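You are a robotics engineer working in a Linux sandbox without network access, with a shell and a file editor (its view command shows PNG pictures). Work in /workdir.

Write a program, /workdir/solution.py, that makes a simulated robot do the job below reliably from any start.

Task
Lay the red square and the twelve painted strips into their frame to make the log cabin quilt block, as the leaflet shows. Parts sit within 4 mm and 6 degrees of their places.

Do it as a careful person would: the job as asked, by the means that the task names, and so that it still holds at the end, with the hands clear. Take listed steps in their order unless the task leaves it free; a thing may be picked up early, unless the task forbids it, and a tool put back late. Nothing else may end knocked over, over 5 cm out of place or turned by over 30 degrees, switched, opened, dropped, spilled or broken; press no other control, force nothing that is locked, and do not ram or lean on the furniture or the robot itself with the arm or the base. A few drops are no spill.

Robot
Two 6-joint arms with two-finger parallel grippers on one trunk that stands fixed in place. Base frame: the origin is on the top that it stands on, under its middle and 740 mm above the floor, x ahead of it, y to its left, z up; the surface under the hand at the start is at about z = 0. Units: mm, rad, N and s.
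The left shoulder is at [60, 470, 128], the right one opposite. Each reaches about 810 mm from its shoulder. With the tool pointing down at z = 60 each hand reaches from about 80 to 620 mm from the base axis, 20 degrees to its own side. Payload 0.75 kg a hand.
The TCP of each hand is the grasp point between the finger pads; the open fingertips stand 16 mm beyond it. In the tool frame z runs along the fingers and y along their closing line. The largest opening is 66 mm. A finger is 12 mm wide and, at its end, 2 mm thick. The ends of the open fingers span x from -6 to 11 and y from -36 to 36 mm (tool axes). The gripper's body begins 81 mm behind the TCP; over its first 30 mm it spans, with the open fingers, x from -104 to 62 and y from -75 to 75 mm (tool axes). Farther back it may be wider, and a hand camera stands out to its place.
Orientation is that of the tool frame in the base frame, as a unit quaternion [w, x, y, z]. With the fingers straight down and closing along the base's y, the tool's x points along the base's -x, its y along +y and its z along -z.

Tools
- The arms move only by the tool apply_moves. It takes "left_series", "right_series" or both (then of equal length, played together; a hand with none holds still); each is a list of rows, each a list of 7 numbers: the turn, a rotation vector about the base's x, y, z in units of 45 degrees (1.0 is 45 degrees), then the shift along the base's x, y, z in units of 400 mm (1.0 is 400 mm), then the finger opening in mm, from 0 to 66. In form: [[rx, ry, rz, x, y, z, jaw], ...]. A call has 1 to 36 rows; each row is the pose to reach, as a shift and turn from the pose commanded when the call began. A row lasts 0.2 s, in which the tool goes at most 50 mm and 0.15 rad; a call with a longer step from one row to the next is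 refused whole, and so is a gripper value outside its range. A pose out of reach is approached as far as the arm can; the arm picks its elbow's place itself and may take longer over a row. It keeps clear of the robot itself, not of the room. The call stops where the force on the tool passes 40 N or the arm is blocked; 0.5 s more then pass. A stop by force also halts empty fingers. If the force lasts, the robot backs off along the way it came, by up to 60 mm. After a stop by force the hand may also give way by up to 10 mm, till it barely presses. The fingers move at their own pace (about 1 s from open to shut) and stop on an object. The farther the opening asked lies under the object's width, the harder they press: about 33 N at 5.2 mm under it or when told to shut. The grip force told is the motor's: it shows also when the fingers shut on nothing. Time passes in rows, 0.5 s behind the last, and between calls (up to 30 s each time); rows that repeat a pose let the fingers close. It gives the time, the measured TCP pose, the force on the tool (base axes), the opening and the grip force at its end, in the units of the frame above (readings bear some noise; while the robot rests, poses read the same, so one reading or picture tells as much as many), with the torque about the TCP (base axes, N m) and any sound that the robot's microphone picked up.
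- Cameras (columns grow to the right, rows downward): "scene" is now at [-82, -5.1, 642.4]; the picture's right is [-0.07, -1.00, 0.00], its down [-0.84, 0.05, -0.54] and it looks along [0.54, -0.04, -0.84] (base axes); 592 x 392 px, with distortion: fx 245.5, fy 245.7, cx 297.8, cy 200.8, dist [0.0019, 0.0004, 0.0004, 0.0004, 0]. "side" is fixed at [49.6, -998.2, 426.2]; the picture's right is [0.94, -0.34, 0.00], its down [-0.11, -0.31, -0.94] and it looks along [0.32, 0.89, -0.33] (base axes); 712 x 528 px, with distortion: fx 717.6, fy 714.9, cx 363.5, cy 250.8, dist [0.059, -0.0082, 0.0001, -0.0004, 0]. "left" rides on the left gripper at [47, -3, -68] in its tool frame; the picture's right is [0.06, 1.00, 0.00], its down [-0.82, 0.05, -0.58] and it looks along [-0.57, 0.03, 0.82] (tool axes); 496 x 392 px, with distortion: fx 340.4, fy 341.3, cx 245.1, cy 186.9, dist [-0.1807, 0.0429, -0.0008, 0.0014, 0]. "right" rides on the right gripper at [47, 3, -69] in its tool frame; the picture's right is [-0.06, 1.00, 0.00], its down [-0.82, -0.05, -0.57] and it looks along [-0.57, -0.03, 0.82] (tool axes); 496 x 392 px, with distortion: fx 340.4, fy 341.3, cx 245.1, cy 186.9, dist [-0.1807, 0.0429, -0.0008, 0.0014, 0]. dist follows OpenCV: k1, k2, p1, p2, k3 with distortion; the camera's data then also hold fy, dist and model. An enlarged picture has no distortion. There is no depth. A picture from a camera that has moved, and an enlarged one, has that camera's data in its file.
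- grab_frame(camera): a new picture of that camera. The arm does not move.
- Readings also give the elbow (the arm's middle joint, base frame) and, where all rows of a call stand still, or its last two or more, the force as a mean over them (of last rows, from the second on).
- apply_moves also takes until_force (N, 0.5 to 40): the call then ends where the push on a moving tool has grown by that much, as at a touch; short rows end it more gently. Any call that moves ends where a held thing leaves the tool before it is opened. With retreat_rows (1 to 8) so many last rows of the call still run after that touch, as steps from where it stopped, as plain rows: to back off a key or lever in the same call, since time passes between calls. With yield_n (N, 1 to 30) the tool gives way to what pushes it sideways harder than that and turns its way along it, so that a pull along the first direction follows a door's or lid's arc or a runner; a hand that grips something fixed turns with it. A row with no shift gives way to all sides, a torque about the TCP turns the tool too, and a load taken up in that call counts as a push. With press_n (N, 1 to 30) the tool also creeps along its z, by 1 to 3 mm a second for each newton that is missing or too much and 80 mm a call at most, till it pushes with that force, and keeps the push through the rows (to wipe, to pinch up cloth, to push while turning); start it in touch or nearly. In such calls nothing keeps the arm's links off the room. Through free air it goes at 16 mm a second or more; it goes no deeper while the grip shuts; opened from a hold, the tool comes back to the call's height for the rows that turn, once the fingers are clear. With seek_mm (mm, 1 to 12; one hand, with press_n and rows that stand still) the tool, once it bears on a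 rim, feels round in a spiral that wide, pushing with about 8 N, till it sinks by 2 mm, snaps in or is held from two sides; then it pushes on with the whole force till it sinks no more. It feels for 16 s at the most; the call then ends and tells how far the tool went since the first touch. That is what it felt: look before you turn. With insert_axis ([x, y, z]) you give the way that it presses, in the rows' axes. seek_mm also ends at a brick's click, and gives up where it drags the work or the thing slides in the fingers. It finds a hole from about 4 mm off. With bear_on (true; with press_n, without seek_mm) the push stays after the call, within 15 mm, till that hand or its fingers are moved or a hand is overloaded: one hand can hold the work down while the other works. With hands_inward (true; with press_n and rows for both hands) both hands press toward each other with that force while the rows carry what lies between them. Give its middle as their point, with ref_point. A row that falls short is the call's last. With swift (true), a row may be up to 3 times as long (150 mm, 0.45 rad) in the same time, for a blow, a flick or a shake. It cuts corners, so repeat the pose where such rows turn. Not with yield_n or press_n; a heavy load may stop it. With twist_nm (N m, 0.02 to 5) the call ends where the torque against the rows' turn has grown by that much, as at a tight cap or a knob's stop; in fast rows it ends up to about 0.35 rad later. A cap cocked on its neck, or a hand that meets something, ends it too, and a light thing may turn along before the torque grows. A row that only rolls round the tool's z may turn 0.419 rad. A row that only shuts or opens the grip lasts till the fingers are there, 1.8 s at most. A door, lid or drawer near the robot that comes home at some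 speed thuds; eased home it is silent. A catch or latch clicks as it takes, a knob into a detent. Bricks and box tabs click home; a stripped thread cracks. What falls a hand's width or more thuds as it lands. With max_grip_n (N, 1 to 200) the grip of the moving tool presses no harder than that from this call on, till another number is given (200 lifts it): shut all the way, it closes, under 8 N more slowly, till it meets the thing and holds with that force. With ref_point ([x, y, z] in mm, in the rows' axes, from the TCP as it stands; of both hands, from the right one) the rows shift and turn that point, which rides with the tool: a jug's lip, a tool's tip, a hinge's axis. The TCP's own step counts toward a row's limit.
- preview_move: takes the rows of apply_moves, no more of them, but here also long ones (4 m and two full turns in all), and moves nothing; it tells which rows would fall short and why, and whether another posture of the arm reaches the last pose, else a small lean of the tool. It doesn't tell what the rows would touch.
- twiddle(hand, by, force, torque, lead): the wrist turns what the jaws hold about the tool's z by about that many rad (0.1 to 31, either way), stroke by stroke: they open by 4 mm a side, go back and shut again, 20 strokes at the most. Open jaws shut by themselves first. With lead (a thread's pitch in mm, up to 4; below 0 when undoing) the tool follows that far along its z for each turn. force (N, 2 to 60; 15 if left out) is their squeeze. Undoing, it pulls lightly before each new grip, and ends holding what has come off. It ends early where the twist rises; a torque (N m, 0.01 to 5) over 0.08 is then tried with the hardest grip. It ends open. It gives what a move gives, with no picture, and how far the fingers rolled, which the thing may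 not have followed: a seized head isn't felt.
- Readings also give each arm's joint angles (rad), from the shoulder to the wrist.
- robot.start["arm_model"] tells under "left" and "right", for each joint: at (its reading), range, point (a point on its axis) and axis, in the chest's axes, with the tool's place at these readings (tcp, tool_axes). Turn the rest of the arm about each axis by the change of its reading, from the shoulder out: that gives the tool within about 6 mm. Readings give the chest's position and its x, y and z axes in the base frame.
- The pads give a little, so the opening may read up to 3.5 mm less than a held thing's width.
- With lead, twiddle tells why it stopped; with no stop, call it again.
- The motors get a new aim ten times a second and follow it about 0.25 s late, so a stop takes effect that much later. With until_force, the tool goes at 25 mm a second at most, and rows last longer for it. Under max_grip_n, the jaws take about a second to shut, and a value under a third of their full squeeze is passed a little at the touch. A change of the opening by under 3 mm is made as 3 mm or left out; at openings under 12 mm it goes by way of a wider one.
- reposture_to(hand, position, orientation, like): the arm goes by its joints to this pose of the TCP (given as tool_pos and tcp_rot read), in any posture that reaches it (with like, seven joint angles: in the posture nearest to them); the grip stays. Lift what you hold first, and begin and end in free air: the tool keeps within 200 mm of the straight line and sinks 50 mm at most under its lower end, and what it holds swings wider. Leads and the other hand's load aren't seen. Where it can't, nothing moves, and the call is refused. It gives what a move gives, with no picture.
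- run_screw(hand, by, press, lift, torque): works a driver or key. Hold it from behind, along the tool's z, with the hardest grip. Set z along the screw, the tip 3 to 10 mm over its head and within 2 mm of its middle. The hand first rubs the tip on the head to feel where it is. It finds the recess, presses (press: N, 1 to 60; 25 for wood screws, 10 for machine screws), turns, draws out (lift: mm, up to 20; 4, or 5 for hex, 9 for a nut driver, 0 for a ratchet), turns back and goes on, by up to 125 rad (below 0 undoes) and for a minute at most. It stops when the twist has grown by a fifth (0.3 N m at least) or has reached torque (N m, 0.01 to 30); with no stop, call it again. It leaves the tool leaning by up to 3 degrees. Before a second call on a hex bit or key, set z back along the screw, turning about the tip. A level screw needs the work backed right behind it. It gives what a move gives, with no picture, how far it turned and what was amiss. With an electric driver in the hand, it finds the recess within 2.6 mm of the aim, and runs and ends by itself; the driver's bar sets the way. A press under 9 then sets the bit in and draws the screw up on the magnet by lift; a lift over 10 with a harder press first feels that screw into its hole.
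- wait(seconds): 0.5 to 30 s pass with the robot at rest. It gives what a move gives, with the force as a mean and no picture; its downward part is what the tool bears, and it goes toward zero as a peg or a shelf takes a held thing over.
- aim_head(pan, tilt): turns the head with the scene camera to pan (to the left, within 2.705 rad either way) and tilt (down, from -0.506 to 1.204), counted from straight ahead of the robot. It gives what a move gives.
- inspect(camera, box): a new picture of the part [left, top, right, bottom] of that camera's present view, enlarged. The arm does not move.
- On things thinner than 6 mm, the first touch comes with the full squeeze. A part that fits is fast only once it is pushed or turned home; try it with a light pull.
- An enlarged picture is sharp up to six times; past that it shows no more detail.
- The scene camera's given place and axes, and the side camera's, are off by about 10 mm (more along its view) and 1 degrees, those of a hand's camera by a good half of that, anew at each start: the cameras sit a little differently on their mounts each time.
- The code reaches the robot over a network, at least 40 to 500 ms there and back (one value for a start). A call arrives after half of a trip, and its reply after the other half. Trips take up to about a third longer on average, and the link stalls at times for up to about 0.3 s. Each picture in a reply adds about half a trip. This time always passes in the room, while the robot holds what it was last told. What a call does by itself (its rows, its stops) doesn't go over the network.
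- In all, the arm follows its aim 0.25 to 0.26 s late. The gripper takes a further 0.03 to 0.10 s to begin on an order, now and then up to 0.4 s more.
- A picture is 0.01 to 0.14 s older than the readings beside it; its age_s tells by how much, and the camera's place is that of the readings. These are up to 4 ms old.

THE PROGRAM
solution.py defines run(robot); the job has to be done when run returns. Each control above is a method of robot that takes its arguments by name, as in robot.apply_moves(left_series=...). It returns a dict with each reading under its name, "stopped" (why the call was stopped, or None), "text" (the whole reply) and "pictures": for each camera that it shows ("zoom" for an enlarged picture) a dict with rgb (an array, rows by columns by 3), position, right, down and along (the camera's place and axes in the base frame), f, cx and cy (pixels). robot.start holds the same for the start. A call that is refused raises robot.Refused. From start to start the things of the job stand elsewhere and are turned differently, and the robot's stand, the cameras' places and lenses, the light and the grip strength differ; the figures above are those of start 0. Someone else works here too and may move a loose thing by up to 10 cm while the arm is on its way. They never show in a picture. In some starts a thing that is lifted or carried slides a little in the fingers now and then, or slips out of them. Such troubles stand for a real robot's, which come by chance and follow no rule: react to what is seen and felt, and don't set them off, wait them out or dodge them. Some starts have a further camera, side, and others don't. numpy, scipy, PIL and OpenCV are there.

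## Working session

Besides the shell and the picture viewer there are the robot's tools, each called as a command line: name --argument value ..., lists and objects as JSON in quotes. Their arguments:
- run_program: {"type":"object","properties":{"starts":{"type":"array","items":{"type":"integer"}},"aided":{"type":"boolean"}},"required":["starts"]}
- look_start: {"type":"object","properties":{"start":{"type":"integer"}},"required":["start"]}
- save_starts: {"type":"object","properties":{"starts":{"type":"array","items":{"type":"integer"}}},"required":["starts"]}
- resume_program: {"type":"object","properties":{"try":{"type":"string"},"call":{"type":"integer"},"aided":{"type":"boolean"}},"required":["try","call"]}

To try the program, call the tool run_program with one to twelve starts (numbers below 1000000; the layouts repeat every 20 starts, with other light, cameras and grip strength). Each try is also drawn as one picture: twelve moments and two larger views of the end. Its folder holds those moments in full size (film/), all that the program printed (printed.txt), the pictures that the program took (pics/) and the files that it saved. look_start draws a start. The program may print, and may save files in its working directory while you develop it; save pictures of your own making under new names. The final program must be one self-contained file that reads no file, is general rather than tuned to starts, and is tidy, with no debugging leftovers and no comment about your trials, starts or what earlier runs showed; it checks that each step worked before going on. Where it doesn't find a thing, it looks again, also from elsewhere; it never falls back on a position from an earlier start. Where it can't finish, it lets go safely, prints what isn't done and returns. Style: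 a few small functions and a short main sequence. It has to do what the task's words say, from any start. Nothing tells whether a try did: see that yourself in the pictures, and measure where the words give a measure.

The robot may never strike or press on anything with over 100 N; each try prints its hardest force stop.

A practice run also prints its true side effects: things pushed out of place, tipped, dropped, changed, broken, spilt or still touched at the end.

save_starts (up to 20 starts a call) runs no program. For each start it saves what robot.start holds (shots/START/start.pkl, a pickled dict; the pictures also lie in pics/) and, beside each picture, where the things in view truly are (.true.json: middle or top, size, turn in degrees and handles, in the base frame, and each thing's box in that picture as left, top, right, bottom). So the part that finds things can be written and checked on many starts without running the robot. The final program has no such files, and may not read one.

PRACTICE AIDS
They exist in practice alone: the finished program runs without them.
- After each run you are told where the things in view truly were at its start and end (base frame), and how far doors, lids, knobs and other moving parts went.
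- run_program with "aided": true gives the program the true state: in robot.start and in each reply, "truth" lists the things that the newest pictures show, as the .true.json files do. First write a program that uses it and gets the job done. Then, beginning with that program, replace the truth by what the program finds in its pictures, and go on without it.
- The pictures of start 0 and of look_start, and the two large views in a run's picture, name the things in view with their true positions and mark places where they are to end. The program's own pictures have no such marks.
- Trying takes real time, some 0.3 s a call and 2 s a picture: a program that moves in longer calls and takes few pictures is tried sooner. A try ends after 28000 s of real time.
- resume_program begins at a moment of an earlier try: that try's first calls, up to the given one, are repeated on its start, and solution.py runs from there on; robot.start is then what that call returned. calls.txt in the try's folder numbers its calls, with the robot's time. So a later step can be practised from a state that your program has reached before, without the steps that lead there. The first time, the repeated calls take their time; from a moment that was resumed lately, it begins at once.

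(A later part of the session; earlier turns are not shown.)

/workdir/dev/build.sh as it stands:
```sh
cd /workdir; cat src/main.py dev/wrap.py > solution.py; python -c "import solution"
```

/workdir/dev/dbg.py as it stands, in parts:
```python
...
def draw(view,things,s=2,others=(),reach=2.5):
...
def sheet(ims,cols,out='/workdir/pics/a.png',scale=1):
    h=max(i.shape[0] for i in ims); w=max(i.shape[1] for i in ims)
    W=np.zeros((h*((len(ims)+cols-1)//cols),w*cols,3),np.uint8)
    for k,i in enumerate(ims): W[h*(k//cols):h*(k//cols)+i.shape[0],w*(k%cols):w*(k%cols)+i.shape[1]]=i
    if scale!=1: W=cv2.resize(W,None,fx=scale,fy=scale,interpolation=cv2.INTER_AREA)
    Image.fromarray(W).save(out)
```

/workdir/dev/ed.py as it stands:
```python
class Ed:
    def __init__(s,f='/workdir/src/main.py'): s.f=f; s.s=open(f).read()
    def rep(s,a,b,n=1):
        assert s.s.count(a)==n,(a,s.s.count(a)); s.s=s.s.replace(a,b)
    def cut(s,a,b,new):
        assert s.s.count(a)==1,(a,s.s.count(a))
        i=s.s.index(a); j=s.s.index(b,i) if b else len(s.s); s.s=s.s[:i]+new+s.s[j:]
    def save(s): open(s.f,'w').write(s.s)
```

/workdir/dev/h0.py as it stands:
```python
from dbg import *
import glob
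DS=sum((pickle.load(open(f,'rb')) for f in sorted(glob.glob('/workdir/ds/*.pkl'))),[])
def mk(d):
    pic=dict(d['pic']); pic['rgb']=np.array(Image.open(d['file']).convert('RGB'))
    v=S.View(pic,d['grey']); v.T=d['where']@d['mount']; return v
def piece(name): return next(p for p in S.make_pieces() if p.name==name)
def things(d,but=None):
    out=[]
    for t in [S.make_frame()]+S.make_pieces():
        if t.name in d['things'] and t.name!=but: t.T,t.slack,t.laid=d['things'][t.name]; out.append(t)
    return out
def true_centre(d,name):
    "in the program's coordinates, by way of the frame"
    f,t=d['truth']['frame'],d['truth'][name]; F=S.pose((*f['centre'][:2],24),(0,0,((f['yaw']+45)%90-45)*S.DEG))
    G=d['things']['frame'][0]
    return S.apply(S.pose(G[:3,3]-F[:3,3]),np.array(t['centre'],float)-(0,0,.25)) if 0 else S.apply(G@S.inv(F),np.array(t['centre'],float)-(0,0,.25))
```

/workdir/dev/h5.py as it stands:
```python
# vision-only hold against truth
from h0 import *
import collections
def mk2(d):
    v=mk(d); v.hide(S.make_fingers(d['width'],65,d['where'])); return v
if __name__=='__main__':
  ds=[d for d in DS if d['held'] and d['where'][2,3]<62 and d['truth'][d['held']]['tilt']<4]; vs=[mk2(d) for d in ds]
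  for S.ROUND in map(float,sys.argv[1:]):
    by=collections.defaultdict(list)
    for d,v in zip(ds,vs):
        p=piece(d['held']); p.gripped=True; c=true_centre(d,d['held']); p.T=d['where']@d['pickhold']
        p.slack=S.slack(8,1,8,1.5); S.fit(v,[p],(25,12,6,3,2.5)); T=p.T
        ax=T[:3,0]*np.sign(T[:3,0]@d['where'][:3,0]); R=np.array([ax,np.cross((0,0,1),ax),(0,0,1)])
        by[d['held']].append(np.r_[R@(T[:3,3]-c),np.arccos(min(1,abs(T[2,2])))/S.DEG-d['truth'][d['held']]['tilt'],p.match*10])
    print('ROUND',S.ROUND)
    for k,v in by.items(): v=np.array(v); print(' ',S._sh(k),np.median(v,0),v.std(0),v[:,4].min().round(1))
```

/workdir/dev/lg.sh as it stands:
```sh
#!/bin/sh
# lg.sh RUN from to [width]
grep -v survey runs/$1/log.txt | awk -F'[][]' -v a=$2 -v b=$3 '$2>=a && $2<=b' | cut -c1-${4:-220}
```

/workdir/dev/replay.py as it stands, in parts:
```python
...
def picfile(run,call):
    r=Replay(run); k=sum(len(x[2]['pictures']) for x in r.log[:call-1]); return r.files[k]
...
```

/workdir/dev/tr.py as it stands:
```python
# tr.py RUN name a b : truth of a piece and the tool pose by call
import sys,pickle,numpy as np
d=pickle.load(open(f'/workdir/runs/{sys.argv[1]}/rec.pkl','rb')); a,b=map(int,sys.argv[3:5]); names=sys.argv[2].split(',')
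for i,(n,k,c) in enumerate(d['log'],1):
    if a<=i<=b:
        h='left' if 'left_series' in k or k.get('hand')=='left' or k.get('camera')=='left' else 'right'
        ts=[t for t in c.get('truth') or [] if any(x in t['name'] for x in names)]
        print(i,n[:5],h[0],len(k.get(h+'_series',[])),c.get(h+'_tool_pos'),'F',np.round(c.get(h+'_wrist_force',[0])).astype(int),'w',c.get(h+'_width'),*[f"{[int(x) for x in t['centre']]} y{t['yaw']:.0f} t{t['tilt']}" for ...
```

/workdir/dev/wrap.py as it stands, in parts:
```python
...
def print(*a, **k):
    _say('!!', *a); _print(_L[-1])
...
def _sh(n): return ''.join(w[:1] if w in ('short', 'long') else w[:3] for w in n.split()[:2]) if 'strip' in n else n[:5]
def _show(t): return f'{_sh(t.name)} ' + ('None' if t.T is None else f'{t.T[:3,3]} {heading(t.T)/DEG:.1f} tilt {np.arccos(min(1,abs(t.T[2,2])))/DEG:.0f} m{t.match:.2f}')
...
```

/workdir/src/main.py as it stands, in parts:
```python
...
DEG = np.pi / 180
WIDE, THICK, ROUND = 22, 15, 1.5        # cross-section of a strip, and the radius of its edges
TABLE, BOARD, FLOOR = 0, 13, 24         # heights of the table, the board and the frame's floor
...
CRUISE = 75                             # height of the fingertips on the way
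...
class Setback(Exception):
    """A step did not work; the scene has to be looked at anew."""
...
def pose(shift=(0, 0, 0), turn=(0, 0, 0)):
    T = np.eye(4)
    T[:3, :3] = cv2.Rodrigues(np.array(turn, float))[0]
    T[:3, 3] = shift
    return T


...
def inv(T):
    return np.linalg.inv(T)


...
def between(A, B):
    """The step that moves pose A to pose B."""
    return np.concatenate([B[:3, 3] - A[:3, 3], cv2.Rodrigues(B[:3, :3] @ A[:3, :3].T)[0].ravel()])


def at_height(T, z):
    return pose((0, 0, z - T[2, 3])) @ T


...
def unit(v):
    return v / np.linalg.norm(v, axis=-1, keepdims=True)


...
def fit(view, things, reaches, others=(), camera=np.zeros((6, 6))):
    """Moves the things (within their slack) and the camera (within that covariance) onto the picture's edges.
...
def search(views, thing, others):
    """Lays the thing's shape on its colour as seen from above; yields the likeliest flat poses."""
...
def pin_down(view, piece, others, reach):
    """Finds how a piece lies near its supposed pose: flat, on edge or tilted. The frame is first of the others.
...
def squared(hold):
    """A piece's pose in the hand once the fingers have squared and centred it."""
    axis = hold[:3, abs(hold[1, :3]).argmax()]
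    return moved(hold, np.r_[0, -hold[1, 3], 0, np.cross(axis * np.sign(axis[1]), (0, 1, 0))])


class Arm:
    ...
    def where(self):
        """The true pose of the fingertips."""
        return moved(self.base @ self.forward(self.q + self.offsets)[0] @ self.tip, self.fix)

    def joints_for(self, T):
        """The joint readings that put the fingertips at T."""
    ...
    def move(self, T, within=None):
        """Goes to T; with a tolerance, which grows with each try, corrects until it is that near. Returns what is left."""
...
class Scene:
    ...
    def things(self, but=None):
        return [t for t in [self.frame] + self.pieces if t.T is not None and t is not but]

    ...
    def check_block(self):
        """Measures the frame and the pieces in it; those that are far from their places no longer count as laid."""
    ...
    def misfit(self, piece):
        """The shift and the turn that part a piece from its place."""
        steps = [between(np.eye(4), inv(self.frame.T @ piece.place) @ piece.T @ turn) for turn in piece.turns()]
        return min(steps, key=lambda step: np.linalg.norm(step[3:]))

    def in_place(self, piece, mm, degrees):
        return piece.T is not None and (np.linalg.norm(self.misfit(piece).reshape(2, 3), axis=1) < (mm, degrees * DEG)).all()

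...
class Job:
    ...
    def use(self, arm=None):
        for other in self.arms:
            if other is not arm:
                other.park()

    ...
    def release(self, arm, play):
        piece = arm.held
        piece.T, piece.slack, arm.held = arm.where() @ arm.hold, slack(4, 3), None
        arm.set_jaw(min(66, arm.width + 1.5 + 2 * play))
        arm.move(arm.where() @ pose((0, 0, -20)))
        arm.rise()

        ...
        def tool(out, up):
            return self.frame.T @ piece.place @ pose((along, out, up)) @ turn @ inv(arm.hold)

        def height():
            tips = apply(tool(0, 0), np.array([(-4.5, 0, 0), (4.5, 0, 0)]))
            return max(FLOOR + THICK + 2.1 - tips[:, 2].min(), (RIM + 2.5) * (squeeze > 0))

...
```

```bash
cd /workdir; sh dev/lg.sh 016_start415 436 500 900 | sed 's/ red(.*\(spur.*\)/ ... \1/; s/ frame:.* lpur:/ lpur:/' | cut -c1-200; python dev/tr.py 016_start415 "long purple,frame" 441 457; cat /tmp/dump.log
```

```text
[436] jaw 25.3 25.7
[441] BLOCK frame [418.8 -73.1 24. ] -7.4 tilt 0 m0.92 ... spur(0.5,-0.4,0d m98)=0,-1
[443] sight right True at [336.1 -139.1 73.3] innov [0.3 -0.6 -0.7 -0.1 -0.1 0.3] fix [0. -0.5 -0.5 -0.1 -0.1 0.2] lpur:131/0.87
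[445] sight right True at [353. -65.6 49.9] innov [-0.5 -1.5 -1.4 -0.3 -0.1 0.2] fix [-0.4 -1.3 -1.2 -0.3 -0.1 0.2] lpur:74/0.83
[447] move right [345.5 -63.9 40.9] n 2 err [5.9 -1.4 7.9 1.1 -0.7 -0.8] F14
[448] jaw 0 0.0
[448] !! the fingers missed the long purple strip
[449] jaw 5.0 4.3
[456] BLOCK frame [418. -73.1 24. ] -7.4 tilt 0 m0.88 ... spur(0.8,-0.3,0d m90)=0,-1
[456] !! NUDGE 11.1 [-65.6 24.4] [-1. 0.]
[458] sight right True at [369.6 -41.5 75. ] innov [-0.5 0.3 0.3 0.1 -0. 0.1] fix [-0.5 0.3 0.3 0.1 -0. 0.1] lpur:32/0.37
[460] sight right True at [373.4 -43.2 54.2] innov [-0.6 -0. 0.3 0.1 -0. -0. ] fix [-0.5 -0. 0.3 0.1 -0. -0. ] lpur:33/0.38
[463] move right [372.5 -42.6 40.2] n 3 err [-0.3 -0.5 -1.1 -0.2 0.2 -0.3] F-2
[470] move right [388.4 -44.7 40.2] n 7 err [-2.6 1.5 2.5 -0.1 0.1 0.2] F-4
[475] BLOCK frame [429.3 -74.4 24. ] -9.1 tilt 0 m0.87 red(1.2,-1.1,0d m81)=0,-1 scre(0.1,0.4,1d m91)=-1,0 lcre(0.5,0.3,0d m100)=0,0 stea(-0.9,-0.6,2d m88)=-0,-1 ltea(-0.0,-0.5,0d m84)=-2,-1 syel(0.4,
[475] !! NUDGE 10.0 [-65.5 -77.6] [-1. 0.]
[477] sight right True at [368.9 -142.4 73.8] innov [-0.1 0.5 -0.2 0.1 0. 0.1] fix [-0.1 0.5 -0.2 0.1 0. 0.1] lpur:0/0.00
[479] sight right True at [368.4 -142. 56.1] innov [-0.2 0.1 -0.4 -0.1 0.1 -0.1] fix [-0.2 0.1 -0.4 -0.1 0.1 -0. ] lpur:0/0.00
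[480] move right [369.7 -143.5 40.2] n 1 err [0.2 -0.5 -0. -0.2 -0. 0.1] F3
[484] move right [384.5 -145.8 40.2] n 4 err [0.4 0.8 0.4 -0.2 -0.2 0.5] F-3
[489] BLOCK frame [439.8 -72. 24. ] -4.9 tilt 0 m0.75 red(0.8,-1.2,-1d m90)=1,-1 scre(0.5,0.4,-2d m87)=0,0 lcre(0.6,-0.1,-1d m88)=1,0 stea(-1.2,-1.3,-1d m95)=0,-1 ltea(-1.4,-0.5,1d m76)=-1,-1 lyel(0.7
[489] !! NUDGE 6.8 [-43.5 53.4] [-1. 0.]
[491] sight right True at [421.3 -15.8 75.7] innov [-0.5 0.6 0.5 0.2 0. 0. ] fix [-0.5 0.6 0.5 0.2 0. 0. ] lpur:0/0.00
[493] sight right True at [421.2 -15.7 56. ] innov [-0.1 0.2 -0.1 0.1 -0. -0.1] fix [-0.1 0.2 -0.1 0.1 -0. -0.1] lpur:0/0.00
[494] move right [421.6 -16.8 40.2] n 1 err [-0. -0.1 5.3 -0.1 -0.5 0.2] F11
[498] move right [433.4 -17.8 40.2] n 4 err [-3.7 4.1 4.9 0.3 -0. 0.4] F14
441 inspe r 0 None F [0] w None [411, -83, 23] y82 t0 [334, -72, 36] y-97 t49 
442 apply r 24 [346.2, -156.0, 102.4] F [-8 -5  1] w 65.7 [411, -83, 23] y82 t0 [334, -72, 36] y-97 t49 
443 grab_ r 0 None F [0] w None [411, -83, 23] y82 t0 [334, -72, 36] y-97 t49 
444 apply r 9 [365.7, -85.2, 79.7] F [-13 -11   0] w 28.7 [411, -83, 23] y82 t0 [334, -72, 36] y-97 t49 
445 grab_ r 0 None F [0] w None [411, -83, 23] y82 t0 [334, -72, 36] y-97 t49 
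446 apply r 5 [363.6, -84.5, 78.7] F [13  8  7] w 28.1 [411, -83, 23] y82 t0 [334, -72, 36] y-97 t49 
447 apply r 5 [363.4, -84.7, 78.7] F [ 8  2 14] w 27.7 [411, -83, 23] y82 t0 [334, -72, 36] y-97 t49 
448 apply r 2 [361.5, -84.8, 69.6] F [5 0 5] w 0.0 [410, -83, 23] y82 t0 [332, -72, 36] y-98 t41 
449 apply r 2 [362.1, -85.1, 69.9] F [ 2 -2  7] w 4.3 [410, -83, 23] y82 t0 [331, -72, 37] y-98 t47 
450 apply r 7 [355.7, -82.7, 99.6] F [ 0 -2 -4] w 5.9 [410, -83, 23] y82 t0 [333, -72, 36] y-98 t37 
451 apply r 23 [273.1, -474.0, 236.8] F [4 0 2] w 5.9 [410, -83, 23] y82 t0 [333, -72, 36] y-98 t37 
452 repos r 0 [280.1, -470.4, 217.2] F [5 0 3] w 5.9 [410, -83, 23] y82 t0 [333, -72, 36] y-98 t37 
453 inspe r 0 None F [0] w None [410, -83, 23] y82 t0 [333, -72, 36] y-98 t37 
454 inspe r 0 None F [0] w None [410, -83, 23] y82 t0 [333, -72, 36] y-98 t37 
455 inspe r 0 None F [0] w None [410, -83, 23] y82 t0 [333, -72, 36] y-98 t37 
456 inspe r 0 None F [0] w None [410, -83, 23] y82 t0 [333, -72, 36] y-98 t37 
457 apply r 20 [365.3, -64.4, 93.4] F [ -6 -10  -1] w 66.0 [410, -83, 23] y82 t0 [333, -72, 36] y-98 t37 
014_start300 80 376 376
```

```bash
cd /workdir; python - <<'E'
import glob,re,collections
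for f in sorted(glob.glob('runs/01[346]_*/log.txt')):
    if '415' in f: continue
    for l in open(f):
        if 'BLOCK' in l:
            xs=[m for m in re.findall(r'(\w+\([^)]*\)=\S+)',l) if ',r' in m or 't' in m.split('=')[1] or 'z' in m.split('=')[1]]
            if xs: print(f[5:17],l[:6],*xs)
E
```

```text
013_start201 [667]  red(-1.2,-0.8,0d,z1,r0,p-3 m72)=0,-0
013_start202 [342]  red(-0.4,-0.9,0d,z1,r0,p-2 m62)=0,0
013_start202 [356]  red(-0.4,-0.9,0d,z1,r0,p-2 m67)=0,0
013_start206 [394]  lpin(8.5,3.1,3d m92)=9,0,z4t3
013_start208 [496]  red(-1.1,-0.9,-1d,z1,r-0,p-2 m85)=-0,-0
014_start300 [308]  spin(-0.9,-0.5,-0d m88)=1,0,z2t11
014_start304 [346]  red(-0.5,-0.6,0d,z1,r0,p-3 m77)=0,0
014_start309 [288]  sblu(-2.4,-2.4,-0d,z3,r-16,p-0 m89)=2,0
014_start310 [264]  red(-1.0,-1.1,2d,z2,r5,p-1 m80)=-0,-2
016_start405 [377]  sblu(-2.6,-1.3,0d,z1,r3,p-0 m98)=-1,-1
016_start411 [369]  red(0.2,-0.9,0d,z1,r-0,p-2 m93)=1,-1
```

```bash
cd /workdir; python dev/tr.py 014_start300 "short pink" 300 335 | cut -c1-120; grep -n BLOCK runs/014_start300/log.txt | sed -n '12,14p' | cut -c1-420; python - <<'E'
import sys; sys.path.insert(0,'dev')
from replay import *
print(picfile('014_start300',308))
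E
```

```text
300 apply r 4 [396.2, -170.5, 57.6] F [-5 -6 -1] w 20.6 [388, -168, 43] y-180 t1 
301 apply r 3 [397.0, -169.7, 57.4] F [-6 -6  0] w 20.6 [389, -167, 43] y-180 t1 
302 apply r 3 [397.1, -169.5, 57.4] F [-4 -5  0] w 20.6 [389, -167, 43] y-180 t1 
303 apply r 3 [396.8, -168.9, 57.5] F [-6 -7  0] w 20.6 [389, -166, 43] y180 t2 
304 apply r 2 [396.0, -166.9, 57.4] F [-4 -4  1] w 25.6 [389, -167, 34] y180 t11 
305 apply r 6 [396.7, -166.7, 77.5] F [ 0  0 -5] w 25.6 [389, -167, 34] y180 t11 
306 apply r 5 [396.7, -166.8, 90.0] F [ 0 -1 -4] w 25.6 [389, -167, 34] y180 t11 
307 apply r 16 [279.9, -475.8, 236.3] F [ 0  2 -2] w 25.6 [389, -167, 34] y180 t11 
308 inspe r 0 None F [0] w None [389, -167, 34] y180 t11 
309 apply r 13 [380.3, -318.4, 90.1] F [-4 -4 -1] w 65.6 [389, -167, 34] y180 t11 
310 grab_ r 0 None F [0] w None [389, -167, 34] y180 t11 
311 apply r 9 [455.4, -317.2, 51.2] F [-7 -2  1] w 35.6 [389, -167, 34] y180 t11 
312 grab_ r 0 None F [0] w None [389, -167, 34] y180 t11 
313 apply r 5 [457.2, -316.7, 37.2] F [1 0 3] w 35.6 [389, -167, 34] y180 t11 
314 apply r 3 [456.2, -317.3, 35.6] F [2 2 3] w 35.6 [389, -167, 34] y180 t11 
315 apply r 2 [455.6, -317.2, 34.8] F [2 1 4] w 20.6 [389, -167, 34] y180 t11 
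316 apply r 8 [455.2, -318.0, 88.8] F [ 0  0 -4] w 20.6 [389, -167, 34] y180 t11 
317 apply r 22 [475.9, -100.2, 90.4] F [-11 -11  -3] w 20.6 [389, -167, 34] y180 t11 
318 grab_ r 0 None F [0] w None [389, -167, 34] y180 t11 
319 apply r 6 [475.6, -99.4, 68.3] F [9 9 1] w 20.6 [389, -167, 34] y180 t11 
320 grab_ r 0 None F [0] w None [389, -167, 34] y180 t11 
321 apply r 5 [475.9, -99.5, 55.8] F [1 1 2] w 20.6 [389, -167, 34] y180 t11 
322 grab_ r 0 None F [0] w None [389, -167, 34] y180 t11 
323 apply r 4 [469.1, -100.9, 56.4] F [ 6  3 -2] w 20.6 [389, -167, 34] y180 t10 
324 apply r 4 [469.0, -100.1, 55.8] F [-7 -8 -2] w 20.6 [389, -167, 34] y180 t10 
325 apply r 3 [467.7, -99.2, 57.1] F [-1 -1 -4] w 20.6 [389, -166, 32] y-180 t0 
326 apply r 2 [466.7, -97.5, 57.6] F [ 5  3 -2] w 25.6 [389, -166, 32] y-180 t0 
327 apply r 6 [465.1, -98.2, 77.2] F [ 1  0 -4] w 25.6 [389, -166, 32] y-180 t0 
328 apply r 5 [464.2, -97.3, 90.3] F [ 0 -1 -4] w 25.6 [389, -166, 32] y-180 t0 
329 apply r 22 [278.9, -476.1, 234.6] F [4 1 3] w 25.6 [389, -166, 32] y-180 t0 
330 inspe r 0 None F [0] w None [389, -166, 32] y-180 t0 
331 apply l 21 [337.2, 405.7, 89.2] F [-1  1  2] w 65.6 [389, -166, 32] y-180 t0 
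332 grab_ l 0 None F [0] w None [389, -166, 32] y-180 t0 
333 apply l 9 [348.4, 334.6, 52.6] F [-5  3 -1] w 35.6 [389, -166, 32] y-180 t0 
334 grab_ l 0 None F [0] w None [389, -166, 32] y-180 t0 
335 apply l 5 [349.2, 332.0, 36.9] F [2 1 3] w 35.6 [389, -166, 32] y-180 t0 
179:[271] BLOCK frame [388.7 -85.1 24. ] 1.0 tilt 0 m0.97 red(1.4,1.0,-0d m89)=1,0 scre(-0.6,-0.1,-0d m100)=-1,0 lcre(-0.0,0.5,-0d m100)=0,1 stea(0.0,0.8,0d m100)=1,0 ltea(0.9,-1.1,0d m100)=0,-1 syel(1.2,0.1,0d m89)=-1,0 lyel(1.4,0.9,0d m100)=1,1 sblu(1.2,0.4,-0d m88)=2,0 lblu(-0.0,1.0,1d m100)=0,1
201:[308] BLOCK frame [388.8 -85.1 24. ] 1.0 tilt 0 m0.99 red(1.4,-0.3,-0d m84)=1,0 scre(-0.6,-0.5,-0d m100)=-1,-1 lcre(-0.3,0.6,0d m100)=0,1 stea(0.1,-0.3,-0d m83)=1,0 ltea(1.5,-1.0,0d m100)=1,-1 syel(-0.9,-0.6,-1d m79)=-1,-1 lyel(-0.7,1.1,0d m100)=-1,1 sblu(1.2,-0.3,-0d m98)=2,0 lblu(0.6,0.9,1d m97)=1,1 spin(-0.9,-0.5,-0d m88)=1,0,z2t11
216:[330] BLOCK frame [388.7 -85.1 24. ] 0.9 tilt 0 m1.00 red(-0.3,0.1,-0d m85)=-1,1 scre(0.8,-0.9,-0d m98)=1,-1 lcre(-0.8,-1.2,0d m100)=-1,-1 stea(-1.6,0.4,-1d m97)=-1,1 ltea(0.5,0.7,1d m94)=1,0 syel(1.3,-1.1,-0d m100)=1,-1 lyel(-1.2,-1.2,0d m100)=-1,-1 sblu(-1.3,0.2,0d m96)=-1,1 lblu(1.8,1.3,0d m99)=1,1 spin(1.7,-0.8,0d m97)=1,-1 lpin(0.2,-0.7,-0d m100)=0,-1
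/workdir/runs/014_start300/pics/349_zoom.png
```

```bash
cd /workdir; cat > solution.py <<'E'
import numpy as np
def run(robot):
    s = robot.start
    hand = 'right' if abs(s['right_tool_pos'][1]) < 400 else 'left'
    def go(zs, jaw):
        r = robot.apply_moves(**{hand + '_series': [[0, 0, 0, 0, 0, z / 400, jaw] for z in zs]})
        print(r[hand + '_tool_pos'], r[hand + '_wrist_force'], r[hand + '_width'], r['stopped'],
              [(t['name'][:9], t['centre'], t['tilt']) for t in r.get('truth') or [] if t['tilt'] > 1 and t['centre'][2] > 28])
    w = s[hand + '_width']
    print(hand, s[hand + '_tool_pos'])
    go([3, 10, 17, 20, 20], w)
    go([0] * 4, 13)
    go([-3, -8, -13, -18, -22, -25, -26, -26], 13)
    go([5, 15, 30, 40, 40], 13)
E
cat /tmp/dump.log | wc -l
```

```text
3
```

resume_program --try "016_start426" --call 436 --aided true

```text
start 426: the program ran to its end; ended at 816 s after 4 calls; force stops 0; side effects: none; picture: runs/017_start426/film.png
truly, at the start (base frame, mm): quilt block frame middle [390.0, -90.0, 23.0], turned 90.0 degrees; center square middle [252.0, 243.0, 21.0], turned -114.0 degrees; short cream strip middle [214.0, -288.0, 21.0], turned -122.0 degrees; long cream strip middle [197.0, 61.0, 21.0], turned -63.0 degrees; short teal strip middle [244.0, -392.0, 21.0], turned 53.0 degrees; long teal strip middle [380.0, -514.0, 21.0], turned 84.0 degrees; short yellow strip middle [507.0, 41.0, 21.0], turned -1.0 degrees; long yellow strip middle [435.0, -260.0, 21.0], turned 180.0 degrees; short blue strip middle [435.0, 135.0, 21.0], turned -178.0 degrees; long blue strip middle [433.0, -380.0, 21.0], turned -1.0 degrees; short pink strip middle [391.0, 232.0, 21.0], turned -170.0 degrees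; long pink strip middle [442.0, -533.0, 20.0], turned 79.0 degrees; short purple strip middle [341.0, 354.0, 20.0], turned -90.0 degrees; long purple strip middle [323.0, -392.0, 21.0], turned 78.0 degrees; barn quilt project board middle [375.0, -90.0, 7.0], turned -90.0 degrees; log cabin leaflet middle [696.0, -118.0, 133.0], turned -90.0 degrees
truly, at the end (base frame, mm): quilt block frame middle [390.0, -91.0, 23.0], turned 90.0 degrees; center square middle [390.0, -91.0, 32.0], turned -90.0 degrees; short cream strip middle [390.0, -123.0, 32.0], turned -180.0 degrees; long cream strip middle [422.0, -102.0, 32.0], turned -90.0 degrees; short teal strip middle [401.0, -58.0, 32.0], turned 0.0 degrees; long teal strip middle [357.0, -91.0, 32.0], turned -90.0 degrees; short yellow strip middle [390.0, -146.0, 32.0], turned -180.0 degrees; long yellow strip middle [445.0, -102.0, 32.0], turned -90.0 degrees; short blue strip middle [401.0, -36.0, 32.0], turned 0.0 degrees; long blue strip middle [335.0, -91.0, 32.0], turned 90.0 degrees; short pink strip middle [390.0, -168.0, 32.0], turned 0.0 degrees; long pink strip middle [468.0, -102.0, 32.0], turned -90.0 degrees; short purple strip middle [401.0, -14.0, 32.0], turned 180.0 degrees; long purple strip middle [314.0, -96.0, 40.0], turned 92.0 degrees; barn quilt project board middle [375.0, -90.0, 7.0], turned -90.0 degrees; log cabin leaflet middle [696.0, -118.0, 133.0], turned -90.0 degrees
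truly, parts that move: dress form turns from 0 (shut) to 360 (open) degrees: -0 at the start, -0 to -0 on the way, -0 at the end
right [316.1, -93.3, 56.4]
[316.0, -93.0, 65.1] [0.2, -0.2, -3.9] 24.5 None [('long purp', [314.0, -93.0, 40.0], 48)]
[316.6, -92.9, 66.7] [0.9, 2.3, -3.5] 12.4 None [('long purp', [314.0, -93.0, 40.0], 48)]
[319.7, -87.8, 61.9] [-1.6, -0.1, 11.9] 13.7 None [('long purp', [316.0, -93.0, 40.0], 46)]
[315.6, -93.8, 78.1] [-2.4, -3.6, -0.5] 12.4 stopped in row 4 (right hand): the held thing left the tool; the commanded pose is now the measured one [('long purp', [314.0, -96.0, 40.0], 42)]
```

```bash
cd /workdir; cat > /tmp/e.py <<'E'
import sys; sys.path.insert(0,'/workdir/dev')
from ed import Ed
e=Ed()
e.rep("        if goal[2] <= .1:\n","        if goal[2] + self.offsets[2] < .15:\n")
e.rep('''    def rise(self):
        if self.where()[2, 3] < CRUISE - 10:
            self.move(at_height(self.where(), CRUISE))
''','''    def above(self, T):
        """The pose at cruising height over T, drawn back as far as it takes to keep the elbow bent."""
        back = unit((self.points[0] - T[:3, 3]) * (1, 1, 0))
        poses = [pose(back * mm) @ at_height(T, CRUISE) for mm in range(0, 60, 3)]
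        return next((T for T in poses if self.joints_for(T)[2] > .33), poses[-1])

    def rise(self):
        if self.where()[2, 3] < CRUISE - 10:
            self.move(self.above(self.where()))
''')
e.rep("T, back = at_height(tool, CRUISE), pose(15","T, back = self.above(tool), pose(15")
e.rep("        arm.move(at_height(tool, CRUISE))\n","        arm.move(arm.above(tool))\n")
e.rep("arm.move(at_height(tool(gap, 0), CRUISE))","arm.move(arm.above(tool(gap, 0)))")
e.rep("for above in (at_height(start, CRUISE), pose","for above in (arm.above(start), pose")
# sits
e.rep("piece.laid = self.in_place(piece, 12, 30)","piece.laid = self.sits(piece)")
e.rep("piece.laid, piece.slack = self.in_place(piece, 12, 30), slack","piece.laid, piece.slack = self.sits(piece), slack")
e.rep('''    def bulge(self):''','''    def sits(self, piece):
        """Whether a piece is near enough to its place for a nudge, and does not lean on the block."""
        return self.in_place(piece, 12, 30) and self.misfit(piece)[3] > -10 * DEG

    def bulge(self):''')
e.rep('''            if np.linalg.norm(between(tool, piece.T @ grip) * (1, 1, 1, 60, 60, 60)) > (8 if near else 25):
                return False
''','''            piece.laid = self.scene.sits(piece)
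            if piece.laid or np.linalg.norm(between(tool, piece.T @ grip) * (1, 1, 1, 60, 60, 60)) > (8 if near else 25):
                return False
''')
e.rep("arm.held, arm.hold, piece.laid = piece, squared(inv(arm.where()) @ piece.T), False","arm.held, arm.hold = piece, squared(inv(arm.where()) @ piece.T)")
e.rep('''            if arm.move(tool(gap, height()), 1.6)[2] < -3:
''','''            if height() > THICK - 2:
                raise Setback(f'the {piece.name} is held too low to be let go beside the block')
            if arm.move(tool(gap, height()), 1.6)[2] < -3:
''')
e.rep('''        self.release(arm, 1.5)
        piece.laid, self.nudges = True, 0
''','''        self.release(arm, 1.5)
        piece.laid, self.nudges = True, 0
        if squeeze:
            arm.jaw = 13
            arm.move(at_height(tool(0, 0), FLOOR + THICK - 2))
''')
e.rep('''        """Lowers the held piece beside its place, slides it up to the block and lets it drop in."""''',
'''        """Lowers the held piece beside its place, slides it up to the block and lets it drop in.

        The outer strips have little room: they squeeze the block together, and are patted down afterwards.
        """''')
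e.rep('''        arm.move(spot @ pose((0, 5, 3)) @ tool)
        self.use()
        self.scene.check_block()
''','''        arm.move(spot @ pose((0, 5, 3)) @ tool)
        self.use()
        before, last = self.frame.T, [piece for piece in self.scene.pieces if piece.laid][-1]
        self.scene.check_block()
        if np.linalg.norm(between(before, self.frame.T)[:2]) > 4:      # it sticks: the last piece needs a close look
            last.laid, self.nudges = False, self.nudges + 2
''')
e.save()
E
python /tmp/e.py; sh dev/build.sh; cat /tmp/dump.log | wc -l
```

```text
26
```

```bash
cd /workdir; cat /tmp/dump.log | tail -3; python - <<'E'
import glob,re,numpy as np,collections
allv=[]
for f in sorted(glob.glob('runs/01[46]_*/log.txt')):
    rows=collections.defaultdict(list); cur=None
    for l in open(f):
        if 'PICKED' in l:
            w=l.split(); g=np.array(re.search(r'grip \[(.*?)\]',l)[1].split(),float); h=np.array(re.search(r'hold \[(.*?)\]',l)[1].split(),float); cur=[w[2],w[3],g[2],h[2],[]]; rows[w[2]].append(cur)
        elif re.match(r'\[\d+\] hold',l) and cur: cur[4].append(float(re.search(r'hold \[(.*?)\]',l)[1].split()[2]))
    for k,v in rows.items():
        print(f[9:17],k[0],' '.join(f'{r[1]}:{r[4][1]-r[3]:.1f}' for r in v if len(r[4])>1))
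E
```

```text
DIVERGED at 729 grab_frame apply_moves
016_start415 161 729 829
016_start426 98 463 463
start300 l red:-0.4 sblu:-0.1 spur:-1.0
start300 r scre:0.2 lcre:-0.8 stea:-0.2 ltea:-1.2 syel:-0.7 lyel:-0.7 lblu:-0.8 spin:-1.4 lpin:-1.2 lpur:-1.9
start303 r red:-0.4 scre:-0.5 lcre:0.1 stea:0.0 ltea:-1.0 syel:-1.1 lyel:-0.7
start303 l sblu:-0.6
start304 r red:-0.4 scre:0.1 lcre:-1.4 stea:-0.4 ltea:-1.0 syel:-0.6 lyel:-0.8 lblu:-0.9 spin:-0.7 lpin:-0.8 lpur:-1.9
start304 l sblu:-0.8 spur:0.1
start308 l red:-0.1 sblu:-1.0 spur:-2.2
start308 r scre:-0.2 lcre:-0.5 stea:-0.1 ltea:0.4 syel:-0.5 lyel:-0.9 lblu:-0.5 spin:-0.6 lpin:-1.4 lpur:-2.2
start309 r red:-0.4 scre:-0.6 ltea:-1.6 syel:-1.0 lyel:-0.3 lblu:-0.8 spin:-1.4 lpin:-0.8 lpur:-1.9
start309 l lcre:0.3 stea:-0.4 sblu:-0.4 spur:-1.2
start310 r red:-0.4 scre:-0.9 lcre:1.7 stea:-0.6 ltea:-0.8 syel:-0.2 lyel:-1.0 sblu:1.0 lblu:-1.3 spin:0.5 lpin:-0.7 lpur:-1.5
start310 l spur:0.4
start312 r red:0.1 scre:0.3 stea:-1.0 ltea:-0.4 syel:-0.5 lyel:-0.6 lblu:-0.9 spin:-1.1 lpin:-1.2 lpur:-1.3
start312 l lcre:0.0 sblu:-0.1 spur:-1.3
start313 l red:-0.6 sblu:-0.4 spur:0.7
start313 r scre:0.6 lcre:0.6 stea:-0.5 ltea:-1.0 syel:-0.4 lyel:0.6 lblu:-0.4 spin:-0.5 lpin:-1.2 lpur:-1.8
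start314 r red:0.0 scre:0.4 lcre:-0.9 stea:-0.8 ltea:-1.1 syel:-0.8 lyel:-0.7 lblu:-1.5 spin:-1.3 lpin:-1.4 lpur:-2.4
start314 l sblu:-0.5 spur:-0.8
start316 l red:-0.4 sblu:-0.3 spur:-1.3
start316 r scre:-0.1 lcre:-0.5 stea:-0.7 ltea:-0.5 syel:-0.5 lyel:-0.4 lblu:-0.9 spin:-1.3 lpin:-0.7 lpur:-1.4
start318 r red:-0.7 scre:-0.4 lcre:-1.1 stea:-0.4 ltea:-0.1 syel:-0.1 lyel:0.0 lblu:-0.2 spin:-1.3 lpin:-0.3 lpur:-1.7
start318 l sblu:-1.4 spur:1.1
start319 l sblu:-1.8 spur:-1.3
start319 r red:-0.2 scre:0.0 lcre:0.0 stea:-0.1 ltea:-0.7 syel:0.1 lyel:-0.7 lblu:-0.8 spin:-1.6 lpin:-0.8 lpur:-1.6
start401 l red:-0.1 lcre:-0.9 syel:0.1 sblu:-0.2 spin:-0.5 spur:-0.7
start401 r scre:-0.3 stea:-0.4 ltea:-0.8 lyel:-1.1 lblu:-0.6 lpin:-1.3 lpur:-1.5
start402 r red:0.2 scre:-0.3 lcre:-0.8 stea:-0.3 ltea:1.6 syel:0.2 lyel:-0.8 lblu:0.0 spin:-1.1 lpin:1.3 lpur:-1.4
start402 l sblu:-2.5 spur:-1.4
start403 r red:-0.4 scre:0.1 lcre:-0.6 stea:0.0 ltea:-0.5 syel:-0.3 lyel:0.1 lblu:0.1 spin:-0.6 lpin:-0.7 lpur:-1.2
start403 l sblu:-0.4 spur:0.6
start405 r red:-0.5 scre:-0.4 lcre:-0.5 stea:-0.2 ltea:0.0 syel:2.3 lyel:-0.7 lblu:-0.7 spin:-0.3 lpin:-1.1 lpur:-1.4
start405 l sblu:-0.6 spur:-2.5
start406 l sblu:-0.8 spur:-0.9
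start406 r red:-0.2 scre:-0.5 lcre:0.1 stea:-0.5 ltea:-1.1 syel:-0.2 lyel:-0.7 lblu:0.8 spin:-1.9 lpin:-2.1 lpur:-1.3
start407 r red:-0.5 scre:0.1 lcre:-0.9 stea:-0.2 ltea:-0.9 syel:0.7 lyel:-0.5 sblu:-0.7 lblu:-0.8 spin:-1.4 lpin:-1.0 lpur:-1.5
start407 l spur:-0.2
start410 l red:-0.8 sblu:-0.2 spur:-1.3
start410 r scre:0.3 lcre:0.0 stea:-1.3 ltea:-0.9 syel:1.6 lyel:-0.8 lblu:-0.9 spin:-1.2 lpin:-1.2 lpur:-1.4
start411 r red:0.0 scre:-0.1 lcre:-1.2 stea:-0.3 ltea:-0.2 syel:-0.7 lyel:-0.4 sblu:-1.0 lblu:-0.7 spin:1.8 lpin:-0.6 spur:-0.7 lpur:-1.0
start411 l 
start415 r red:0.3 scre:0.3 lcre:-1.4 stea:-0.1 ltea:1.3 syel:-0.2 lyel:-0.2 lblu:-0.4 spin:-1.2 lpin:-0.4 lpur:-6.9
start415 l sblu:-0.4 spur:-1.4
start417 l red:-0.3 lcre:-1.3 stea:-0.4 syel:-0.2 sblu:-0.4 spin:-0.5 spur:1.7
start417 r scre:0.7 ltea:0.5 lyel:2.3 lblu:-1.0 lpin:-1.0 lpur:-0.2
start421 l red:-0.2 lcre:-1.1 stea:0.1 syel:-0.6 sblu:-0.4 spin:-0.7 spur:-1.2
start421 r scre:-0.2 ltea:-0.8 lyel:-0.5 lblu:0.1 lpin:-1.1 lpur:-1.7
start426 l sblu:-0.6 spur:-0.6
start426 r red:0.1 scre:0.2 lcre:-1.0 stea:-0.5 ltea:-0.5 syel:-0.7 lyel:-0.6 lblu:-0.6 spin:-1.4 lpin:-1.2 lpur:-8.7 lpur:-3.8
```

```bash
cd /workdir/dev; cat > h8.py <<'E'
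# pin_down at the overhead look of each pick against truth
from h5 import *
part,n=int(sys.argv[1]),int(sys.argv[2])
ds=[d for d in DS if d['target'] and not d['held'] and d['where'][2,3]>66 and d['where'][2,3]<90 and d['target'] in d['things'] and d['run'][:3]!='013'][part::n]
bad=0; E=[]
for d in ds:
    v=mk2(d); ts=things(d,d['target']); p=piece(d['target']); p.T,p.slack,_=d['things'][p.name]; t=d['truth'][p.name]
    T0=p.T; S.fit(v,[p],(18,10,6,4,2.5,2.5),ts)
    if p.match<.5: p.T=T0
    s=S.pin_down(v,p,ts,25); c=true_centre(d,p.name); e=p.T[:3,3]-c; tilt=np.arccos(min(1,abs(p.T[2,2])))/S.DEG
    if s==0 and np.linalg.norm((T0[:3,3]-c)[:2])>15: continue
    E.append((e[2],tilt-t['tilt']))
    if s==0 or abs(e[2])>2 or abs(tilt-t['tilt'])>2.5: print(d['run'],d['n'],S._sh(p.name),f's{s:.2f} m{p.match:.2f}',e,f"t{tilt:.0f}/{t['tilt']}",c.round())
print(len(ds),np.std(E,0))
E
(python h8.py 0 2 > /tmp/a0 & python h8.py 1 2 > /tmp/a1; wait); cat /tmp/a0 /tmp/a1
```

```text
014_start303 405 sblu s0.60 m0.79 [ 327.8 -147.3   10.3] t23/53 [ 131. -149.   31.]
014_start303 409 sblu s0.62 m0.82 [ 322.7 -149.3    8.6] t21/53 [ 131. -149.   31.]
014_start303 422 sblu s0.70 m0.70 [ 331.  -171.5   -3.5] t73/53 [ 131. -149.   31.]
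014_start303 426 sblu s0.71 m0.71 [ 328.7 -173.4   -4.9] t74/53 [ 131. -149.   31.]
014_start303 434 sblu s0.68 m0.68 [ 327.5 -173.1   -5. ] t73/53 [ 131. -149.   31.]
014_start303 438 sblu s1.06 m0.96 [ 307.9 -174.3  -10.4] t0/53 [ 131. -149.   31.]
014_start303 442 sblu s1.07 m0.98 [ 306.8 -176.4  -10.4] t0/53 [ 131. -149.   31.]
014_start303 446 sblu s1.09 m1.00 [ 307.1 -177.   -10.4] t0/53 [ 131. -149.   31.]
014_start303 450 sblu s1.08 m0.98 [ 307.2 -176.3  -10.4] t0/53 [ 131. -149.   31.]
014_start303 454 sblu s1.09 m1.00 [ 307.  -176.4  -10.4] t0/53 [ 131. -149.   31.]
014_start303 458 sblu s1.08 m0.98 [ 306.8 -176.5  -10.4] t0/53 [ 131. -149.   31.]
014_start303 462 sblu s1.10 m1.00 [ 307.1 -176.6  -10.4] t0/53 [ 131. -149.   31.]
014_start303 466 sblu s1.10 m1.00 [ 307.  -176.5  -10.4] t0/53 [ 131. -149.   31.]
014_start303 470 sblu s1.10 m1.00 [ 307.1 -176.6  -10.4] t0/53 [ 131. -149.   31.]
014_start303 478 sblu s1.10 m1.00 [ 307.2 -178.2  -10.4] t0/53 [ 131. -148.   31.]
014_start303 482 sblu s1.10 m1.00 [ 307.2 -177.2  -10.4] t0/53 [ 131. -149.   31.]
014_start303 490 sblu s1.10 m1.00 [ 307.1 -176.5  -10.4] t0/53 [ 132. -149.   31.]
014_start309 344 spur s0.63 m0.84 [ -0.1   0.8 -13.4] t0/0 [386. 349.  21.]
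014_start310 400 spur s0.63 m0.92 [ 1.2  0.7 -7.3] t5/0 [499. 132.  21.]
016_start415 508 ltea s0.87 m0.87 [ 2.  -1.3  3.5] t22/0 [407. -70.  32.]
016_start415 517 ltea s0.00 m0.00 [ 0.3 -3.6  5.4] t27/0 [407. -70.  32.]
016_start415 525 ltea s0.00 m0.00 [ 0.5 -2.4  5.8] t29/0 [407. -70.  32.]
016_start415 556 ltea s0.78 m0.78 [-2.8  1.7  3.3] t5/0 [407. -70.  32.]
016_start415 573 ltea s0.93 m0.93 [-2.  -0.5  3. ] t18/0 [406. -70.  32.]
016_start415 659 ltea s0.88 m0.88 [-1.2 -1.1  1.6] t5/0 [408. -69.  32.]
016_start415 682 ltea s0.72 m0.72 [ -4.8 -13.6   7.8] t12/0 [408. -68.  32.]
016_start426 364 lpin s0.85 m0.76 [ 2.3 12.1  0.6] t0/10 [ 428. -541.   20.]
016_start426 394 spur s0.90 m0.81 [ 0.2 -8.3  0.6] t0/9 [339. 347.  20.]
245 [ 2.8 12.8]
014_start303 399 sblu s1.06 m0.97 [ 307.4 -176.3  -10.4] t0/53 [ 131. -148.   31.]
014_start303 403 sblu s1.09 m1.00 [ 307.  -176.5  -10.4] t0/53 [ 131. -149.   31.]
014_start303 416 sblu s1.06 m0.97 [ 307.5 -176.9  -10.4] t0/53 [ 131. -148.   31.]
014_start303 420 sblu s1.07 m0.98 [ 307.  -176.7  -10.4] t0/53 [ 131. -149.   31.]
014_start303 428 sblu s0.72 m0.72 [ 329.5 -172.2   -3.7] t75/53 [ 131. -149.   31.]
014_start303 432 sblu s0.87 m0.78 [ 309.2 -171.5  -10.4] t0/53 [ 131. -149.   31.]
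014_start303 440 sblu s0.94 m0.84 [ 308.5 -172.2  -10.4] t0/53 [ 131. -149.   31.]
014_start303 448 sblu s1.07 m0.98 [ 307.6 -175.9  -10.4] t0/53 [ 131. -149.   31.]
014_start303 456 sblu s1.10 m1.00 [ 307.1 -175.9  -10.4] t0/53 [ 131. -149.   31.]
014_start303 464 sblu s1.10 m1.00 [ 307.3 -176.4  -10.4] t0/53 [ 131. -149.   31.]
014_start303 472 sblu s1.10 m1.00 [ 307.  -176.7  -10.4] t0/53 [ 131. -149.   31.]
014_start303 476 sblu s1.10 m1.00 [ 307.  -176.8  -10.4] t0/53 [ 131. -148.   31.]
014_start303 484 sblu s1.10 m1.00 [ 307.  -176.5  -10.4] t0/53 [ 131. -149.   31.]
014_start303 488 sblu s1.10 m1.00 [ 307.5 -176.8  -10.4] t0/53 [ 131. -149.   31.]
014_start310 405 spur s0.67 m0.88 [  2.4   1.  -13.4] t0/0 [499. 132.  21.]
014_start310 415 spur s0.67 m0.88 [  2.    1.  -13.4] t0/0 [499. 132.  21.]
016_start415 32 red s s0.71 m0.70 [ 0.   2.2 -2. ] t23/32 [188.  64.  19.]
016_start415 521 ltea s0.00 m0.00 [ 0.9 -1.9  4.2] t26/0 [407. -70.  32.]
016_start415 529 ltea s0.90 m0.90 [ 1.7 -1.3  2.9] t20/0 [407. -70.  32.]
016_start415 558 ltea s0.92 m0.92 [ 1.2 -0.5  5.1] t23/0 [407. -70.  32.]
016_start415 569 ltea s0.00 m0.00 [-0.6  0.4  5.8] t61/0 [405. -70.  32.]
016_start415 661 ltea s0.68 m0.68 [-3.9 -4.  11.7] t23/0 [409. -69.  32.]
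245 [ 2.8 13.5]
```

```bash
cd /workdir/dev; cat > h9.py <<'E'
from h5 import *
want=[a.split(':') for a in sys.argv[1:]]; ims=[]
for d in DS:
    if [d['run'][-3:],str(d['n'])] in want:
        v=mk2(d); ts=things(d,d['target']); p=piece(d['target']); p.T,p.slack,_=d['things'][p.name]
        print(d['run'],d['n'],d['hand'],'prior',S._show(p),'true',true_centre(d,p.name),d['truth'][p.name]['tilt'],d['truth'][p.name]['size'])
        T0=p.T; S.fit(v,[p],(18,10,6,4,2.5,2.5),ts); print('  fit',S._show(p))
        ims.append(draw(v,[p],others=ts))
        S.pin_down(v,p,ts,25); print('  pin',S._show(p)); ims.append(draw(v,[p],others=ts))
sheet(ims,4,scale=.45)
E
python h9.py 309:344 310:400 426:364 426:394; cd ..; sh dev/lg.sh 014_start310 398 422 | sed 's/ frame:.* spur:/ spur:/' | cut -c1-170
```

```text
014_start309 344 left prior spur [385.8 349.7  20.4] 0.4 tilt 0 m0.00 true [385.5 349.3  20.7] 0 [154.0, 22.0, 15.0]
  fit spur [383.  349.6  20.4] 0.5 tilt 0 m0.59
  pin spur [385.4 350.2   7.4] 0.6 tilt 0 m0.84
014_start310 400 left prior spur [497.9 132.9  20.4] 6.4 tilt 0 m0.00 true [498.5 132.5  20.8] 0 [154.0, 22.0, 15.0]
  fit spur [497.3 133.   20.4] 6.5 tilt 0 m0.52
  pin spur [499.7 133.1  13.4] 6.5 tilt 5 m0.92
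016_start426 364 right prior lpin [ 431.7 -531.9   20.4] 71.3 tilt 0 m0.00 true [ 427.6 -541.4   19.7] 10 [154.0, 22.0, 15.0]
  fit lpin [ 429.9 -529.5   20.4] 77.1 tilt 0 m0.70
  pin lpin [ 429.9 -529.3   20.4] 77.2 tilt 0 m0.76
016_start426 394 left prior spur [341.9 347.3  20.4] 100.8 tilt 0 m0.00 true [339.2 347.   19.8] 9 [154.0, 22.0, 15.0]
  fit spur [339.4 339.5  20.4] 90.6 tilt 0 m0.81
  pin spur [339.4 338.6  20.4] 90.5 tilt 0 m0.81
[398] BLOCK frame [411.3 -55.4 24. ] 1.9 tilt 0 m0.99 red(0.5,-1.3,0d m82)=0,0 scre(-0.0,0.4,0d m100)=0,0 lcre(0.2,-0.3,0d m100)=0,-0 stea(-0.2,-0.9,-0d m98)=0,-0 ltea(-0
[400] sight left False at [423.5 124. 74.2] innov [0. 0. 0. 0. 0. 0.] fix [0. 0. 0. 0. 0. 0.] spur:72/0.52
[402] sight left True at [498.5 134.1 29.1] innov [-0.2 0.2 -0.6 0. 0.1 -0.1] fix [-0.1 0.1 -0.3 0. 0.1 -0.1] spur:62/0.78
[402] REPLAN left spur [498.1 133.8 20.4] 6.5 tilt 0 m0.97 grip [0. 0. 0.5] lean 0 roll 0 hold False
[405] sight left False at [422.8 124.1 74.9] innov [0. 0. 0. 0. 0. 0.] fix [0. 0. 0. 0. 0. 0.] spur:72/0.52
[407] sight left False at [499.5 134.3 22.4] innov [0. 0. 0. 0. 0. 0.] fix [0. 0. 0. 0. 0. 0.] spur:28/0.35
[407] REPLAN left spur [498.8 133.7 20.4] 6.5 tilt 0 m0.97 grip [0. 0. 0.5] lean 0 roll 0 hold False
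[410] sight left True at [424.4 124.6 74.7] innov [0.1 0.3 0.1 0.1 0. 0. ] fix [0. 0.2 0. 0.1 0. 0. ] spur:96/0.70
[412] sight left False at [499.8 133.5 27.3] innov [0. 0. 0. 0. 0. 0.] fix [0. 0. 0. 0. 0. 0.] spur:35/0.44
[412] REPLAN left spur [498.9 133.7 20.4] 6.5 tilt 0 m0.99 grip [0. 0. 0.5] lean 0 roll 0 hold False
[415] sight left False at [423.9 124. 74.6] innov [0. 0. 0. 0. 0. 0.] fix [0. 0. 0. 0. 0. 0.] spur:69/0.50
[417] sight left False at [500.8 134.4 23.1] innov [0. 0. 0. 0. 0. 0.] fix [0. 0. 0. 0. 0. 0.] spur:29/0.37
[417] REPLAN left spur [499.4 134. 20.4] 6.6 tilt 0 m0.97 grip [0. 0. 0.5] lean 0 roll 0 hold False
[420] sight left True at [424.9 124.8 74.6] innov [0.1 0.1 0.2 0. 0. 0. ] fix [0.1 0.1 0.1 0. 0. 0. ] spur:91/0.66
[422] sight left True at [497.7 131.8 36. ] innov [-0.4 1. 0. 0. 0. 0. ] fix [-0.1 0.3 0. 0.1 0. 0. ] spur:68/0.87
```

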